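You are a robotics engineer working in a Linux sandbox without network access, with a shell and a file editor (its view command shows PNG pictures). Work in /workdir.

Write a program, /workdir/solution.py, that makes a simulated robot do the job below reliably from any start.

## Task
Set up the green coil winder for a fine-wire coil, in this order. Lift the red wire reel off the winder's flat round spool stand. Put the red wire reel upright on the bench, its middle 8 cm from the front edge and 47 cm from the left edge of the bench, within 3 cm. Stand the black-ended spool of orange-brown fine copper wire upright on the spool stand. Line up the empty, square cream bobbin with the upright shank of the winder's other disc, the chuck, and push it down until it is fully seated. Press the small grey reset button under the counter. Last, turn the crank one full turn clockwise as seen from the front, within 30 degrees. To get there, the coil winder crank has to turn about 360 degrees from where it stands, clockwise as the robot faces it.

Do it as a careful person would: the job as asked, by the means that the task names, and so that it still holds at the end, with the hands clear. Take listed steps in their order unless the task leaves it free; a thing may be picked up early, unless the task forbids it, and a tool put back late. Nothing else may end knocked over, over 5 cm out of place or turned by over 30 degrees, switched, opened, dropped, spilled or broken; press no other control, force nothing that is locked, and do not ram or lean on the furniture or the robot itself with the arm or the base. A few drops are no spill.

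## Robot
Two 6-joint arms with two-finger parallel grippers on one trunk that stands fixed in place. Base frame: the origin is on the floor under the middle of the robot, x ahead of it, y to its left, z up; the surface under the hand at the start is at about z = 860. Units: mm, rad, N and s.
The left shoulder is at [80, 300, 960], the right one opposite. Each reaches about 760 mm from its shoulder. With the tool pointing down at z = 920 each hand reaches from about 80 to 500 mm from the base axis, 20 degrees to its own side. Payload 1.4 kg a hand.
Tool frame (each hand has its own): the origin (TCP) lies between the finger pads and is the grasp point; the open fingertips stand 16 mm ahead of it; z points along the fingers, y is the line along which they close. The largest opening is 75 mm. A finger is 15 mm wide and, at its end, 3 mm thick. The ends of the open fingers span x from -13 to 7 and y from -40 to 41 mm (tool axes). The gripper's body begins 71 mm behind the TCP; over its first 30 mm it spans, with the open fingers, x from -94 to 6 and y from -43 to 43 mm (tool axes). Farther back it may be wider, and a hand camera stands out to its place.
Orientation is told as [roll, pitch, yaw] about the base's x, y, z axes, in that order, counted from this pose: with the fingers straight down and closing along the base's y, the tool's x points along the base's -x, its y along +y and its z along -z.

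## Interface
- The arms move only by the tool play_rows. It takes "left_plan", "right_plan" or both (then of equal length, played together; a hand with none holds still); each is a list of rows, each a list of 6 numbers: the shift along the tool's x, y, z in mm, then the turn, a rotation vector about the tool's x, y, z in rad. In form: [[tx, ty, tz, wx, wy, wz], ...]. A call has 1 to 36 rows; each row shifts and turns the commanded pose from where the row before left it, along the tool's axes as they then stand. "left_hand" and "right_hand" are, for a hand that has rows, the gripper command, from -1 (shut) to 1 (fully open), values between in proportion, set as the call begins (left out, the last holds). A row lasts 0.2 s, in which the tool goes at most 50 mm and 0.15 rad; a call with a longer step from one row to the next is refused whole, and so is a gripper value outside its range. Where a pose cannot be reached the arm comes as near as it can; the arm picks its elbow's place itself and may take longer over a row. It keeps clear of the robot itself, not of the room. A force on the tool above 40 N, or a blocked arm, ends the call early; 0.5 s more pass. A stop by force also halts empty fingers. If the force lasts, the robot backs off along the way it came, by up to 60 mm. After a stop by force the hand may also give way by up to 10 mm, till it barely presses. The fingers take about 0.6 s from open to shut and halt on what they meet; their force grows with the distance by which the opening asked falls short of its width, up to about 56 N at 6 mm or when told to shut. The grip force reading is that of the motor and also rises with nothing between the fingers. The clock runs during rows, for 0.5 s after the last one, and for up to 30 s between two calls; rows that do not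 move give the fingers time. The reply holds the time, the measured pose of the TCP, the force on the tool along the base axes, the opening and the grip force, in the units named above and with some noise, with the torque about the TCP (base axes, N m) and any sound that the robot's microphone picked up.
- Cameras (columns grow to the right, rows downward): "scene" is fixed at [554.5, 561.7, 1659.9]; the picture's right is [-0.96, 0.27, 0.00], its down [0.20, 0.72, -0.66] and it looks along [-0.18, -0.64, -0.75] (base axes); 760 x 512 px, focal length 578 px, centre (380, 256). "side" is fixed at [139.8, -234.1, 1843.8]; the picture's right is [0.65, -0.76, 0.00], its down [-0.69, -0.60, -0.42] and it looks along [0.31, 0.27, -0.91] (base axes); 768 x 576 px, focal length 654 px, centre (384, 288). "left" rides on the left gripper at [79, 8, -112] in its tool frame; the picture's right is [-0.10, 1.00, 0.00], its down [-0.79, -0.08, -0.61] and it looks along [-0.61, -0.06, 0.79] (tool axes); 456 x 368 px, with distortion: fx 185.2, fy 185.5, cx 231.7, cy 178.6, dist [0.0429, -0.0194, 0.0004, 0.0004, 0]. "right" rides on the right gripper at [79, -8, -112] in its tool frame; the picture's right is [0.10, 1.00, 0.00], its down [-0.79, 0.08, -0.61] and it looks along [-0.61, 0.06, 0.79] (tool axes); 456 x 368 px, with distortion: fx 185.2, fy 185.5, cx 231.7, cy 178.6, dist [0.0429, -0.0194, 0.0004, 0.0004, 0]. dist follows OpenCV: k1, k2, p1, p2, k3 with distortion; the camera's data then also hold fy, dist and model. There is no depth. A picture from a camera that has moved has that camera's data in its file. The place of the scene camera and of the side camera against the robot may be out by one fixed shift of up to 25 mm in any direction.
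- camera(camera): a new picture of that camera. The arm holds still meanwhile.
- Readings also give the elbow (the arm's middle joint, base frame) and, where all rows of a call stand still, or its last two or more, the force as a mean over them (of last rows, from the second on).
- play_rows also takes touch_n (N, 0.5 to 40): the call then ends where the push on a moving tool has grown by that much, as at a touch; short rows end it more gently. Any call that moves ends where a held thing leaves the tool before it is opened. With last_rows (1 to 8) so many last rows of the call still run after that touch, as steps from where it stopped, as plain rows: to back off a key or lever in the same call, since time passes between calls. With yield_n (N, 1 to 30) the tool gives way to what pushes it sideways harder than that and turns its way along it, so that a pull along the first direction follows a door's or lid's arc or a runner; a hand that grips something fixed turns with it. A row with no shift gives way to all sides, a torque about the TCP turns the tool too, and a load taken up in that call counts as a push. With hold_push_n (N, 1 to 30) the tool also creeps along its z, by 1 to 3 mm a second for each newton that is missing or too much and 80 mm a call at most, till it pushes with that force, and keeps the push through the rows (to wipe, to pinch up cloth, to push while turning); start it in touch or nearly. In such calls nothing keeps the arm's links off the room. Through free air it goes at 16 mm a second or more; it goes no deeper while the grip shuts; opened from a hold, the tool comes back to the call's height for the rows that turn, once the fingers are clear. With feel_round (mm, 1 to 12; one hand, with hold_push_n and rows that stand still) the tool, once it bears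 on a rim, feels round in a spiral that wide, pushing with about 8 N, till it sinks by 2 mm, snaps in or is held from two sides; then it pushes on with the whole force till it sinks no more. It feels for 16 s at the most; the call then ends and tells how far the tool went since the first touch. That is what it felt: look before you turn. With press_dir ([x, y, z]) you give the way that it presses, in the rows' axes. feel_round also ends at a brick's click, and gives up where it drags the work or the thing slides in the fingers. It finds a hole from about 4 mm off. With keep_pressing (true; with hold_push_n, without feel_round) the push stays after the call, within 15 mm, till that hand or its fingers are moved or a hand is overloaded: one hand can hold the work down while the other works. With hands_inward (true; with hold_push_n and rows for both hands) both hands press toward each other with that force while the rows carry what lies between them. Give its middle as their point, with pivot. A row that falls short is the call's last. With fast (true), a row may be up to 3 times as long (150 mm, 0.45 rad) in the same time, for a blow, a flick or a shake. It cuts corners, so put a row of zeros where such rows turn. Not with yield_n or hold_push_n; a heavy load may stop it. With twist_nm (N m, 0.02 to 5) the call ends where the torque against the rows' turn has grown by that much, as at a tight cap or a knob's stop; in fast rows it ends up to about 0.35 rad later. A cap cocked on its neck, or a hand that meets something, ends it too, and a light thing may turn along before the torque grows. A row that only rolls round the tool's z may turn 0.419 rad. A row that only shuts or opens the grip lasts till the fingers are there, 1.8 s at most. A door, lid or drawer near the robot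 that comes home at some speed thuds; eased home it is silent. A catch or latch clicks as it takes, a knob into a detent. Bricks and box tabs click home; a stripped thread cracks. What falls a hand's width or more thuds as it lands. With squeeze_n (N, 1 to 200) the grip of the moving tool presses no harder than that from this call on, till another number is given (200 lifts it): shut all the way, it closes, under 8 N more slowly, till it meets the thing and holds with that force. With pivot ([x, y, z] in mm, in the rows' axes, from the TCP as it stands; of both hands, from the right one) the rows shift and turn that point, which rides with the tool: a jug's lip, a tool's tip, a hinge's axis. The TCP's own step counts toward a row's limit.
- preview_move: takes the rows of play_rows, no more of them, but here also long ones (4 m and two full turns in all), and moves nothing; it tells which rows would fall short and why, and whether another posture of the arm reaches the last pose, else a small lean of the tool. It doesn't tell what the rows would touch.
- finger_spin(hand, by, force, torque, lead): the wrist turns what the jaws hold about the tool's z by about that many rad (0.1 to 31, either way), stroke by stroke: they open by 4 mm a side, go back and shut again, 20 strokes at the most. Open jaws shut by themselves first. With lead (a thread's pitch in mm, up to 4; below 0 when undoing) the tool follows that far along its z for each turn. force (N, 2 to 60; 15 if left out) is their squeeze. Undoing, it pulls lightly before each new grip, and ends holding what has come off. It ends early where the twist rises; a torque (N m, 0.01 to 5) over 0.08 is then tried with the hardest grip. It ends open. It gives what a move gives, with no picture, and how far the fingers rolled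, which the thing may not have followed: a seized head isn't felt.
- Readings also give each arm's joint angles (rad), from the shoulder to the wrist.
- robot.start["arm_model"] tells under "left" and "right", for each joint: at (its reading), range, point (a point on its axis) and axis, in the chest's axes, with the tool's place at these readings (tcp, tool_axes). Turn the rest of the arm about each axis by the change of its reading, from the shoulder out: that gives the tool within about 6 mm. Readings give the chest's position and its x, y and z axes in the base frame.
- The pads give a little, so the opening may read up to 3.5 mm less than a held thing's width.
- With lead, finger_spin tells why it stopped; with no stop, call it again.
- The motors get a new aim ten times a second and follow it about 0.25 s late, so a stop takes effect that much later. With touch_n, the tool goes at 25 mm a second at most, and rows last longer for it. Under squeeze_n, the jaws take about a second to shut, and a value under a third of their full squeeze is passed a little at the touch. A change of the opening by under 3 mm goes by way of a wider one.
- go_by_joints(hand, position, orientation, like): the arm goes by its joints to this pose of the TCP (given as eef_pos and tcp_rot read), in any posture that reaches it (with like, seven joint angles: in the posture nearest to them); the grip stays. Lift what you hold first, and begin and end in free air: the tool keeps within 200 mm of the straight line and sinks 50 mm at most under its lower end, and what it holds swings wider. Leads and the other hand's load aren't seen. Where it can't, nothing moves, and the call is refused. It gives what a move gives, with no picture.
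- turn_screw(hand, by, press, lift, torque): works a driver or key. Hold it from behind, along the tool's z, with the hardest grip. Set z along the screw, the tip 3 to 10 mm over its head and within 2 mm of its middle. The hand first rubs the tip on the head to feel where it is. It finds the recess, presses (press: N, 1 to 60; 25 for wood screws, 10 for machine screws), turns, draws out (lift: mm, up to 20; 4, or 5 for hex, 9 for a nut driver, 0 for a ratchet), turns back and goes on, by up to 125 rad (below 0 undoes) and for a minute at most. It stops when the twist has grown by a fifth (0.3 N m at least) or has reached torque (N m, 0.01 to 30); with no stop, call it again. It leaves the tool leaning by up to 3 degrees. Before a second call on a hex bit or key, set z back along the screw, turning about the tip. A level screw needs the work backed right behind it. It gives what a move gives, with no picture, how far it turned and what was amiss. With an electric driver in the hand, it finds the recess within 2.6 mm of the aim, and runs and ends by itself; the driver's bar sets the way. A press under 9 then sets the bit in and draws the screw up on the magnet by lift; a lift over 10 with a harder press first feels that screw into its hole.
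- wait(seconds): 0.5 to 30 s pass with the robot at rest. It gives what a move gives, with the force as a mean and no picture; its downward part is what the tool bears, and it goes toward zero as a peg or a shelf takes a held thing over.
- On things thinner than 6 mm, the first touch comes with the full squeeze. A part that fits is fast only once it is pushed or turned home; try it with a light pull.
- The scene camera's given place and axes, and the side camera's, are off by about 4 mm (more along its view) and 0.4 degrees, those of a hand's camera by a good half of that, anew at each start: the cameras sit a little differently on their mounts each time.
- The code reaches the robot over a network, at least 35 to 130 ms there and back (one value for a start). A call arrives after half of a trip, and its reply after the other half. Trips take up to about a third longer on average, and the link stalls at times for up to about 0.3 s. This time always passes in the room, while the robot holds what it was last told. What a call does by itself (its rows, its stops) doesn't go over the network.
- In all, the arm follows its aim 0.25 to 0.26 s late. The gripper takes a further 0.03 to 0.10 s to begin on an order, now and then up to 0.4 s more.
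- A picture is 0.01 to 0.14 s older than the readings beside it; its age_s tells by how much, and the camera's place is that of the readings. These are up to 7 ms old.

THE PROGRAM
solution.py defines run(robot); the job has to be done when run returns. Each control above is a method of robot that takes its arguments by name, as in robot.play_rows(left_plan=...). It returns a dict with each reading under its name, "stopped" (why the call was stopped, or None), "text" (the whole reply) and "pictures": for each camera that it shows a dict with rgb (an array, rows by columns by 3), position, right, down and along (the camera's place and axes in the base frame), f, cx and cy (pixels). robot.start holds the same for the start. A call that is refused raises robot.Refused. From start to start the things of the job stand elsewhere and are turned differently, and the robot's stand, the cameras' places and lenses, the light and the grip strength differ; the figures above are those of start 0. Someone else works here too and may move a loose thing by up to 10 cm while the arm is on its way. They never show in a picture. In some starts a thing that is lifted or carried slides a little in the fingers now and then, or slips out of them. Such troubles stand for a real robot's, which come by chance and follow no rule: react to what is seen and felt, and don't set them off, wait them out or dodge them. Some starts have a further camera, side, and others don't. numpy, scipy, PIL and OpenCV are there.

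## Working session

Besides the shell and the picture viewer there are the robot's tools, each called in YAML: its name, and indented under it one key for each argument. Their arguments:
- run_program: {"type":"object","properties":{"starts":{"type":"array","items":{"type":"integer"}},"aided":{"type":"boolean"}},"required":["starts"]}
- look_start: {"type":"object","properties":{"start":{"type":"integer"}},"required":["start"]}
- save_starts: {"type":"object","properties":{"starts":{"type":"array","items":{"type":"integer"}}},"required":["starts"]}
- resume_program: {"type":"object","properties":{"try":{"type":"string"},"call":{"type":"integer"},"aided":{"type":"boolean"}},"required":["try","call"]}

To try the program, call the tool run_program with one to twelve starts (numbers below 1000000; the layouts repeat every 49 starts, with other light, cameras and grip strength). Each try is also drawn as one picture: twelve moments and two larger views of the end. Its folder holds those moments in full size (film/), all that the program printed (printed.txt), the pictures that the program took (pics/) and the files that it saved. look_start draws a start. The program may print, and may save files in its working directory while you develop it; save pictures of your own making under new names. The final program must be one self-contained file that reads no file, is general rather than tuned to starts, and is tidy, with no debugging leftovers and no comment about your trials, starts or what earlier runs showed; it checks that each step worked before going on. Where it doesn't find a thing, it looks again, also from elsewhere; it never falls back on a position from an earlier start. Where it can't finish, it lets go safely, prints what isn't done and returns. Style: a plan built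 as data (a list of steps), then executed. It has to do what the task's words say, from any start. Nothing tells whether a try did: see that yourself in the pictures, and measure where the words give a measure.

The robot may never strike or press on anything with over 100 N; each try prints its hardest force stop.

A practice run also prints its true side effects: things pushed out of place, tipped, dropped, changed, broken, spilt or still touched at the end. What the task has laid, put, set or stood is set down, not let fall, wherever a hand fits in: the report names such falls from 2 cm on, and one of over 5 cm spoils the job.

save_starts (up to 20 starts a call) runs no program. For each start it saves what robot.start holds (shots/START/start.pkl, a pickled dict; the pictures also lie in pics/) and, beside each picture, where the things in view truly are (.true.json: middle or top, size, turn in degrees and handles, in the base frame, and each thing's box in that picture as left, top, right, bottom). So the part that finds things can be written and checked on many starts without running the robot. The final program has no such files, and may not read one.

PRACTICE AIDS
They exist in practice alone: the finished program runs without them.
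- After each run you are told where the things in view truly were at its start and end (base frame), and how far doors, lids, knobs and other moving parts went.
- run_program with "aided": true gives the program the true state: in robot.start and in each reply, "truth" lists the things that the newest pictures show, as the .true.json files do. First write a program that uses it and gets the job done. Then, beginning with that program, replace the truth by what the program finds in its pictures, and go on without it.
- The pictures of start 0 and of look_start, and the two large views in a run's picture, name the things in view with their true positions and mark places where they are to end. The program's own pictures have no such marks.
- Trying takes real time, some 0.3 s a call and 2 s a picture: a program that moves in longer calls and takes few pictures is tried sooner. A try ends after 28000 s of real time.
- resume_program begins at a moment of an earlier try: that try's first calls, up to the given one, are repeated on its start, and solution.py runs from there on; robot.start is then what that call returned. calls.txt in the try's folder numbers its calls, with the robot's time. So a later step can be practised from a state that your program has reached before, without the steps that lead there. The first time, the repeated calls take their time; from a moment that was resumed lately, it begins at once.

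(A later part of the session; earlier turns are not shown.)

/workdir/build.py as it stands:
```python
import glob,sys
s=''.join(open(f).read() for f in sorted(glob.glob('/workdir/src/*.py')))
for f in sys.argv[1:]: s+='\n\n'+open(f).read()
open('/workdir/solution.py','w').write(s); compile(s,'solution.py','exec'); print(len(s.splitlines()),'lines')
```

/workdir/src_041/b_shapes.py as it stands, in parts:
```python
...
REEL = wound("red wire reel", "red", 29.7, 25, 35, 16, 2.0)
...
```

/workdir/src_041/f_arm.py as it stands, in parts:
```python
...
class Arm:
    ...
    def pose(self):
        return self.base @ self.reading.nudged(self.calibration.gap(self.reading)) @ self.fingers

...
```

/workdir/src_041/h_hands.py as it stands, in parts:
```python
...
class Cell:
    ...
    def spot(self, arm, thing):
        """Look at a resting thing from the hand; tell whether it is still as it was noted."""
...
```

View /workdir/runs/047_start274/film.png

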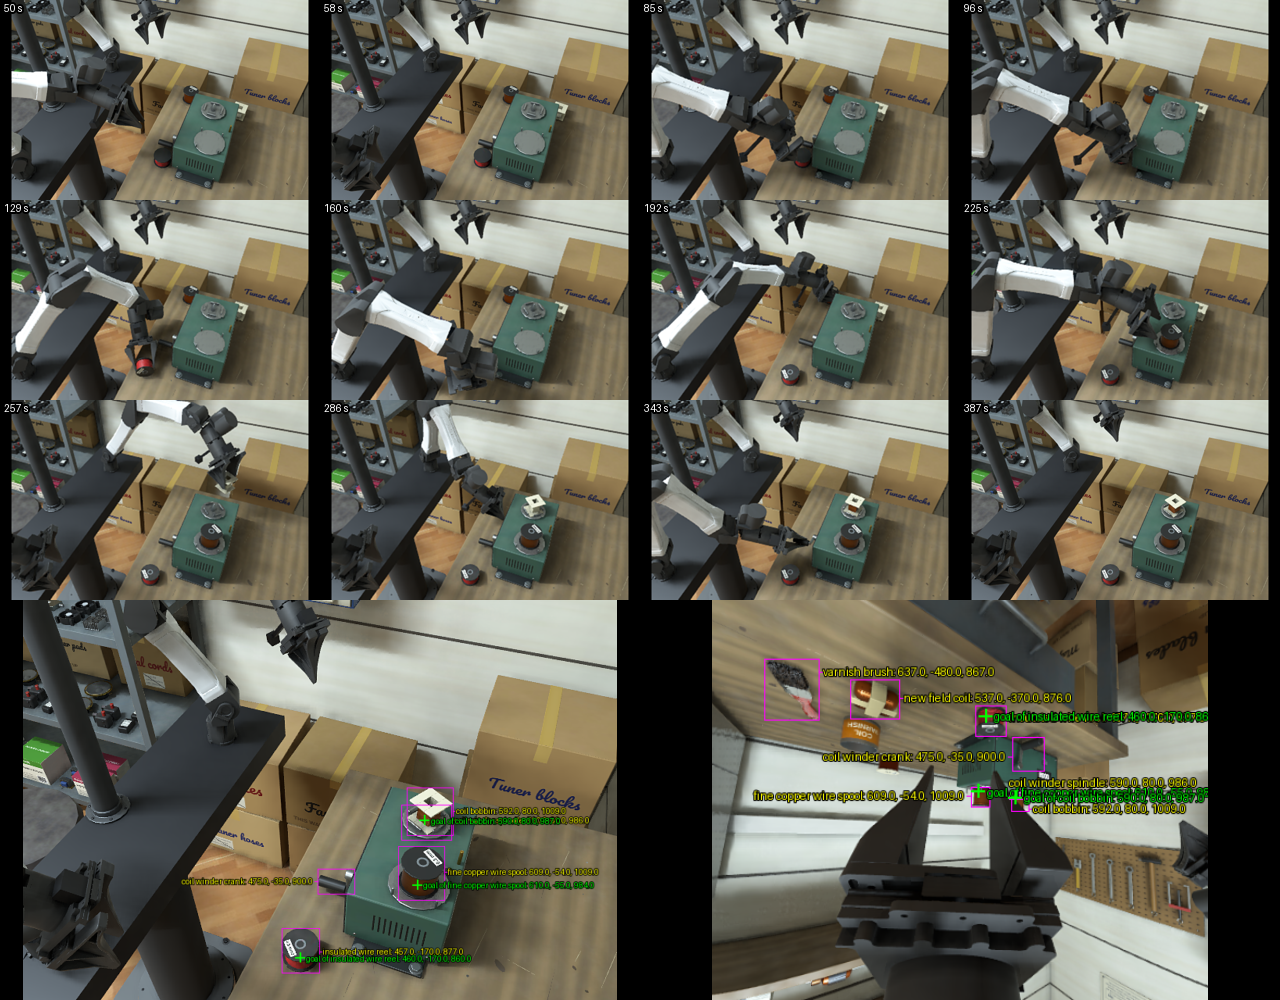

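```bash
cd /workdir && grep -E "STEP|LEG|TROUBLE|seek|track" runs/047_start274/log.txt | head -50; cp final_041.py solution.py
```

```text
STEP find the coil winder
STEP find the edges of the bench and the things
seek red wire reel [-119.9 -174.2   17.2] yaw 26.8 lean 179.7 TRUE mid [-119. -175.   17.] yaw 79.0 tilt 180
seek fine wire spool [-115.7  151.1   25. ] yaw 0.0 lean 0.2 TRUE mid [-117.  151.   25.] yaw 164.0 tilt 0
seek bobbin [ 88.7 132.4  22.1] yaw -6.5 lean 0.2 TRUE mid [ 87. 132.  22.] yaw -7.0 tilt 0
STEP put the red wire reel on the bench
LEG red wire reel right cost 5.0 hand [   0.    -0.    -9.5 -180.  -135.     0. ] grasp [-119.9 -174.1   26.7   37.5   44.9   -0.3] leave [-160.7 -231.8   29.7  120.   -45.    -7.5] to [-156.  -240.    29.7] yaw -60.0 lean 90.0
    track red wire reel sup 0.64 n 96 like 0.65 [-120.  -176.4   17.8] yaw 9.9 lean 179.8 moved [-0.1 -2.3  0.6] TRUE mid [-119. -175.   17.] yaw 79.0 tilt 180
    track red wire reel sup 0.62 n 124 like 0.66 [-118.7 -175.6   17.8] yaw -167.0 lean 179.5 moved [1.4 0.8 0. ] TRUE mid [-119. -175.   17.] yaw 79.0 tilt 180
    track red wire reel sup 0.69 n 108 like 0.68 [-117.6 -179.2   47.7] yaw 161.2 lean 179.0 moved [-0.9 -0.1  0.3] TRUE mid [-119. -179.   48.] yaw 80.0 tilt 179
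LEG red wire reel right cost 2.1 hand [  -0.9    0.3   -8.6 -180.  -135.7    0.7] grasp [-118.3 -179.7   56.3   14.4   43.3   -0.6] leave [-160.1 -232.5   30.7  120.7  -45.8   -7.5] to [-156.  -240.    29.7] yaw -60.0 lean 90.0
    track red wire reel sup 0.77 n 117 like 0.76 [-118.1 -280.2  112.4] yaw -47.5 lean 119.9 moved [ 0.7 -1.7 -1.3] TRUE mid [-119. -280.  112.] yaw 136.0 tilt 120
    track red wire reel sup 0.85 n 130 like 0.85 [-152.9 -242.1   63. ] yaw -50.2 lean 93.9 moved [-0.  -0.1 -0. ] TRUE mid [-153. -241.   63.] yaw -155.0 tilt 94
    track red wire reel sup 0.82 n 127 like 0.82 [-157.1 -241.9   62.4] yaw -52.3 lean 89.8 moved [ 0.  -0.  -0.1] TRUE mid [-156. -240.   62.] yaw -150.0 tilt 90
    track red wire reel sup 0.85 n 129 like 0.85 [-156.4 -240.    32.3] yaw -52.3 lean 90.3 moved [-0. -0.  0.] TRUE mid [-156. -238.   33.] yaw -151.0 tilt 90
    track red wire reel sup 0.72 n 93 like 0.71 [-152.8 -236.6   28.9] yaw -49.7 lean 89.5 moved [ 4.4  4.6 -3.8] TRUE mid [-153. -235.   29.] yaw -149.0 tilt 90
LEG red wire reel right cost 8.2 hand [-0.  -0.   9.5 -0.  75.   0. ] grasp [-147.8 -244.6   29.   -58.2  -14.5    8.6] leave [-131.  -251.    27.     7.5   75.     0. ] to [-131.  -251.    17.5] yaw 0.0 lean 0.0
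    track red wire reel sup 0.72 n 90 like 0.71 [-152.  -235.8   26.7] yaw -50.3 lean 89.5 moved [ 0.8  0.7 -2.2] TRUE mid [-153. -235.   29.] yaw -149.0 tilt 90
    track red wire reel sup 0.82 n 163 like 0.82 [-153.1 -235.9   28.5] yaw -49.9 lean 90.2 moved [-1.  -0.1  1.8] TRUE mid [-153. -235.   29.] yaw -149.0 tilt 90
    track red wire reel sup 0.81 n 119 like 0.81 [-154.5 -235.4   60.2] yaw -50.5 lean 90.3 moved [0.1 0.9 0.5] TRUE mid [-155. -235.   61.] yaw -149.0 tilt 90
LEG red wire reel right cost 1.7 hand [ 0.4 -0.6  7.4 -0.1 73.3 -0.2] grasp [-150.9 -241.8   59.5  -58.7  -16.8   30.8] leave [-130.5 -251.5   24.9    7.4   73.3   -0.2] to [-131.  -251.    17.5] yaw 0.0 lean 0.0
    track red wire reel sup 0.79 n 119 like 0.77 [-134.7 -251.2   45.6] yaw 7.6 lean 3.3 moved [0.6 0.1 0.1] TRUE mid [-136. -250.   45.] yaw -45.0 tilt 4
    track red wire reel sup 0.80 n 120 like 0.79 [-131.9 -251.4   47.3] yaw 7.4 lean 2.4 moved [ 0.2 -0.1  0. ] TRUE mid [-133. -250.   47.] yaw -45.0 tilt 3
    track red wire reel sup 0.74 n 48 like 0.72 [-130.5 -249.7   19.6] yaw 7.7 lean 0.3 moved [0.2 0.1 0.5] TRUE mid [-132. -249.   18.] yaw -45.0 tilt 1
    track red wire reel sup 0.73 n 100 like 0.72 [-131.3 -250.1   17.4] yaw 7.6 lean 1.2 moved [-0.7 -0.  -2.1] TRUE mid [-133. -250.   17.] yaw -45.0 tilt 0
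STEP stand the fine wire spool on the spool stand
LEG fine wire spool right cost 1.2 hand [ 0. -0.  5. -0. 65.  0.] grasp [-115.7  151.1   30.    30.    65.1    0.2] leave [  20. -135.  154.   15.   65.    0.] to [  20. -135.  149.] yaw 0.0 lean 0.0
    track fine wire spool sup 0.62 n 124 like 0.59 [-117.6  152.5   25. ] yaw 0.0 lean 0.5 moved [-1.9  1.4  0. ] TRUE mid [-117.  151.   25.] yaw 164.0 tilt 0
    track fine wire spool sup 0.61 n 150 like 0.56 [-115.   152.7   25.4] yaw 0.0 lean 0.9 moved [2.6 0.2 0.4] TRUE mid [-117.  151.   25.] yaw 164.0 tilt 0
    track fine wire spool sup 0.75 n 132 like 0.70 [-116.8  149.4   56.3] yaw 29.5 lean 2.3 moved [-1.  -0.8  0.2] TRUE mid [-118.  148.   57.] yaw 163.0 tilt 1
LEG fine wire spool right cost 0.8 hand [ 0.4  0.2  3.   0.  66.2 -0.8] grasp [-116.5  149.8   59.3   37.    64.1    0.1] leave [  20.4 -134.7  152.     7.5   66.2   -0.8] to [  20. -135.  149.] yaw 0.0 lean 0.0
    track fine wire spool sup 0.74 n 130 like 0.70 [  16.7 -136.3  183.9] yaw 7.4 lean 0.8 moved [0.5 0.3 0.2] TRUE mid [  15. -136.  184.] yaw 141.0 tilt 1
    track fine wire spool sup 0.72 n 125 like 0.69 [  18.9 -134.2  180.5] yaw 7.7 lean 0.6 moved [ 0.   0.2 -0. ] TRUE mid [  18. -134.  180.] yaw 142.0 tilt 1
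    track fine wire spool sup 0.61 n 87 like 0.65 [  19.9 -133.9  149.2] yaw 7.6 lean 0.8 moved [-0.7 -0.3 -0.3] TRUE mid [  19. -134.  150.] yaw 142.0 tilt 2
    track fine wire spool sup 0.63 n 114 like 0.59 [  20.8 -133.1  150.3] yaw 7.6 lean 0.8 moved [-0.1  0.3  0.6] TRUE mid [  19. -134.  149.] yaw 141.0 tilt 0
STEP seat the bobbin on the chuck
LEG bobbin left cost 1.5 hand [ 0.  -0.   6.5 -0.  55.   0. ] grasp [ 88.7 132.3  28.6  -6.5  55.1   0.2] leave [  0.   -0.  156.  -48.5  55.    0. ] to [  0.    0.  149.5] yaw 41.5 lean 0.0
    track bobbin sup 0.71 n 115 like 0.00 [ 85.5 134.   22.4] yaw -6.0 lean 0.6 moved [-3.2  1.6  0.3] TRUE mid [ 87. 132.  22.] yaw -7.0 tilt 0
    track bobbin sup 0.77 n 145 like 0.00 [ 86.8 137.7  22.1] yaw -6.0 lean 0.8 moved [ 1.3  3.8 -0.3] TRUE mid [ 87. 132.  22.] yaw -7.0 tilt 0
    track bobbin sup 0.75 n 126 like 0.00 [ 87.1 135.7  53.2] yaw -6.9 lean 0.3 moved [ 0.5 -0.4  0.3] TRUE mid [ 86. 131.  52.] yaw -8.0 tilt 0
LEG bobbin left cost 1.3 hand [-1.2  0.3  4.4  0.1 54.6  0.5] grasp [ 85.9 136.1  57.5  -6.7  54.8   0.3] leave [ -0.6   1.1 153.9 -48.4  54.6   0.5] to [  0.    0.  149.5] yaw 41.5 lean 0.0
    track bobbin sup 0.75 n 126 like 0.00 [ 19.7  82.1 191.3] yaw -30.8 lean 3.4 moved [ 0.2 -0.2 -0.2] TRUE mid [ 18.  82. 190.] yaw -31.0 tilt 3
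    track bobbin sup 0.79 n 131 like 0.00 [ -1.6   0.5 187.4] yaw -48.9 lean 0.2 moved [-0.3  0.1  0.2] TRUE mid [ -2.   1. 186.] yaw -49.0 tilt 1
    track bobbin sup 0.82 n 105 like 0.00 [  1.4  -1.5 150.1] yaw -48.3 lean 0.2 moved [-0.8  0.8 -0. ] TRUE mid [  2.  -1. 149.] yaw -48.0 tilt 0
    track bobbin sup 0.77 n 108 like 0.00 [  2.   -0.5 150.9] yaw -47.7 lean 0.6 moved [ 0.8  1.1 -1.5] TRUE mid [  2.  -1. 149.] yaw -48.0 tilt 0
STEP press the reset button
STEP turn the crank one full turn clockwise
STEP take the hands clear and see that all still holds
seek red wire reel [-131.3 -250.1   17.4] yaw 7.6 lean 1.2 TRUE mid [-133. -250.   17.] yaw -45.0 tilt 0
seek fine wire spool [  20.8 -133.1  150.3] yaw 7.6 lean 0.8 TRUE mid [  19. -134.  149.] yaw 141.0 tilt 0
```

```bash
cd /workdir && cat > narrow.py <<'E'
_bg=best_grasps
def best_grasps(room,arm,thing,grips,spot,skews,narrower=0):
    c,t,w=_bg(room,arm,thing,grips,spot,skews,narrower)
    if thing is REEL and not narrower and np.linalg.norm(spot.pose.p-[-119,-175,17])<8 and spot.pose.R[2,2]<-.9: c=c+np.inf
    return c,t,w
E
python build.py hooks.py narrow.py resume.py
```

```text
1848 lines
```

resume_program:
  try: "042_start274"
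  call: 31
  aided: true

```text
start 274: the program ran to its end; ended at 376 s after 176 calls; force stops 0; side effects: none; picture: runs/048_start274/film.png
truly, at the start (base frame, mm): insulated wire reel middle [622.0, -51.0, 1001.0], turned 29.0 degrees; fine copper wire spool middle [473.0, 231.0, 885.0], turned 164.0 degrees; winder spool stand top [610.0, -55.0, 984.0], turned -90.0 degrees; coil bobbin middle [677.0, 212.0, 882.0], turned -7.0 degrees; winder chuck top [590.0, 80.0, 987.0], turned -90.0 degrees; coil winder reset button middle [507.0, 85.0, 898.0], slid to -0.0 (shut 0.0, open 3.0); coil winder crank middle [475.0, -40.0, 899.0], turned to -0.0 degrees (shut 0.0, open 360.0); new field coil middle [537.0, -370.0, 876.0], turned -90.0 degrees; winding bench left drawer middle [584.0, -200.0, 743.0], slid to 0.0 (shut 0.0, open 386.0); varnish brush middle [637.0, -480.0, 867.0], turned -170.0 degrees; varnish tin middle [697.0, -370.0, 890.0], turned -90.0 degrees; coil winder spindle middle [590.0, 80.0, 986.0], turned to 0.0 degrees (shut 0.0, open 360.0)
truly, at the end (base frame, mm): insulated wire reel middle [459.0, -171.0, 877.0], turned -63.0 degrees; fine copper wire spool middle [608.0, -54.0, 1009.0], turned 149.0 degrees; winder spool stand top [610.0, -55.0, 984.0], turned -90.0 degrees; coil bobbin middle [592.0, 78.0, 1009.0], turned -2.0 degrees; winder chuck top [590.0, 80.0, 987.0], turned -90.0 degrees; coil winder reset button middle [507.0, 85.0, 898.0], slid to -0.0 (shut 0.0, open 3.0); coil winder crank middle [475.0, -40.0, 899.0], turned to 360.0 degrees (shut 0.0, open 360.0); new field coil middle [537.0, -370.0, 876.0], turned -90.0 degrees; coil winder spindle middle [590.0, 80.0, 986.0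], turned to 2879.6 degrees (shut 0.0, open 360.0); varnish brush middle [637.0, -480.0, 867.0], turned -170.0 degrees
truly, parts that move: coil winder reset button slides from 0 (shut) to 3 (open) mm: -0 at the start, -0 to 3 on the way, -0 at the end; coil winder crank turns from 0 (shut) to 360 (open) degrees: -0 at the start, -0.2 to 360 on the way, 360 at the end; winding bench left drawer slides from 0 (shut) to 386 (open) mm: 0 at the start, 0 to 0 on the way, 0 at the end; coil winder spindle turns from 0 (shut) to 360 (open) degrees: 0 at the start, -1.5 to 2879.6 on the way, 2879.6 at the end
The winder is set up.
```

```bash
cd /workdir && cp final_041.py solution.py; grep -E "STEP|LEG|TROUBLE|seek|track|open_to" runs/048_start274/log.txt | head -24 | cut -c1-220
```

```text
  r open_to 75 t57.9 F[1.4 0.4 2.1] w74.7 g0.1
STEP find the coil winder
STEP find the edges of the bench and the things
seek red wire reel [-119.9 -174.1   17.2] yaw 30.6 lean 179.7 TRUE mid [-119. -175.   17.] yaw 79.0 tilt 180
seek fine wire spool [-115.6  151.1   25. ] yaw 0.0 lean 0.3 TRUE mid [-117.  151.   25.] yaw 164.0 tilt 0
seek bobbin [ 88.7 132.4  22.1] yaw -6.6 lean 0.3 TRUE mid [ 87. 132.  22.] yaw -7.0 tilt 0
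STEP put the red wire reel on the bench
LEG red wire reel right cost 13.3 hand [  -0.    -0.    -9.5  180.  -105.     0. ] grasp [-119.9 -174.1   26.7   15.    75.    -0.3] leave [-151.  -188.2   29.7  -60.   -15.     7.5] to [-155.7 -180.    29.7] yaw 120.0 l
  r open_to 65 t79.2 F[ 1.8 -1.8  2.5] w65.5 g0.2
    track red wire reel sup 0.73 n 93 like 0.73 [-117.7 -174.6   17.8] yaw 177.7 lean 179.7 moved [ 2.3 -0.4  0.6] TRUE mid [-119. -175.   17.] yaw 79.0 tilt 180
    track red wire reel sup 0.00 n 0 like 0.00 [-117.7 -174.6   17.8] yaw 177.7 lean 179.7 moved [0. 0. 0.] TRUE mid [-119. -175.   17.] yaw 79.0 tilt 180
  r open_to 0 t91.4 F[-2.6 -0.1  3.1] w58.6 g52.2
    track red wire reel sup 0.73 n 110 like 0.71 [-117.8 -175.3   44.9] yaw -118.9 lean 178.7 moved [1.3 0.7 0.3] TRUE mid [-119. -176.   45.] yaw 80.0 tilt 179
LEG red wire reel right cost 2.6 hand [  -1.3    0.3   -8.3 -180.  -102.7    0.3] grasp [-118.8 -175.9   53.2   15.3   76.2   -0.7] leave [-152.  -247.4   31.   -59.7  -12.7    7.5] to [-155.7 -240.    29.7] yaw 120.0 le
    track red wire reel sup 0.79 n 114 like 0.78 [-145.8 -171.5  160.2] yaw 113.9 lean 117.2 moved [-0.5  0.3  0.5] TRUE mid [-147. -172.  160.] yaw 40.0 tilt 117
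    track red wire reel sup 0.74 n 110 like 0.74 [-154.7 -238.7   64. ] yaw 111.4 lean 91.9 moved [ 0.2 -0.  -0.3] TRUE mid [-156. -239.   65.] yaw 29.0 tilt 92
    track red wire reel sup 0.78 n 115 like 0.77 [-155.5 -241.7   28.8] yaw 112.4 lean 92.2 moved [-0.2  0.   0.1] TRUE mid [-157. -241.   30.] yaw 29.0 tilt 92
  r open_to 74 t123.5 F[-2.9 -0.2  0.6] w74.9 g0.0
    track red wire reel sup 0.74 n 97 like 0.73 [-155.6 -242.3   29.1] yaw 112.1 lean 89.9 moved [ 0.3 -0.9  0.1] TRUE mid [-156. -242.   30.] yaw 29.0 tilt 90
LEG red wire reel right cost 1.5 hand [ 0.  -0.   1.5 -0.  67.5  0. ] grasp [-156.3 -241.    29.1  119.3  -22.4   -7.2] leave [-130.7 -251.    19.     7.5   67.5    0. ] to [-130.7 -251.    17.5] yaw 0.0 lean 0.0
  r open_to 74 t129.1 F[ 0.8  0.  -1.3] w74.9 g0.1
    track red wire reel sup 0.80 n 97 like 0.78 [-155.8 -242.7   27.6] yaw 112.0 lean 90.6 moved [-0.3 -0.4 -1.5] TRUE mid [-156. -242.   30.] yaw 29.0 tilt 90
    track red wire reel sup 0.78 n 159 like 0.77 [-156.6 -242.8   28.7] yaw 111.6 lean 90.8 moved [-0.8 -0.1  1.1] TRUE mid [-156. -242.   30.] yaw 29.0 tilt 90
  r open_to 0 t146.9 F[0.8 1.1 0.7] w57.8 g51.6
```

```bash
cd /workdir && python build.py && cp solution.py cand_049.py && rm -rf src_049 && cp -r src src_049 && diff final_041.py solution.py
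```

```text
1746 lines
1190c1190
< def best_grasps(room, arm, thing, grips, spot, skews):
---
> def best_grasps(room, arm, thing, grips, spot, skews, narrower=0):
1195c1195
<     width = np.minimum(span * (np.cos(np.radians(skews)) + np.abs(np.sin(np.radians(skews)))) + 15, 75)
---
>     width = np.minimum(span * (np.cos(np.radians(skews)) + np.abs(np.sin(np.radians(skews)))) + 15, 75) - narrower
1205c1205
<     return cost[rows, best], turns[best], width[rows, best]
---
>     return cost[rows, best] + narrower, turns[best], width[rows, best]
1228a1229
>         """The fingers open less wide for a thing that is cornered."""
1230c1231,1233
<         return best_grasps(room, arm, thing, grips, spot, skews)
---
>         found = best_grasps(room, arm, thing, grips, spot, skews)
>         cornered = spot is source and np.isinf(found[0]).all()
>         return best_grasps(room, arm, thing, grips, spot, skews, narrower=9) if cornered else found
1248c1251
<         if holder:
---
>         if holder or toppled:
```

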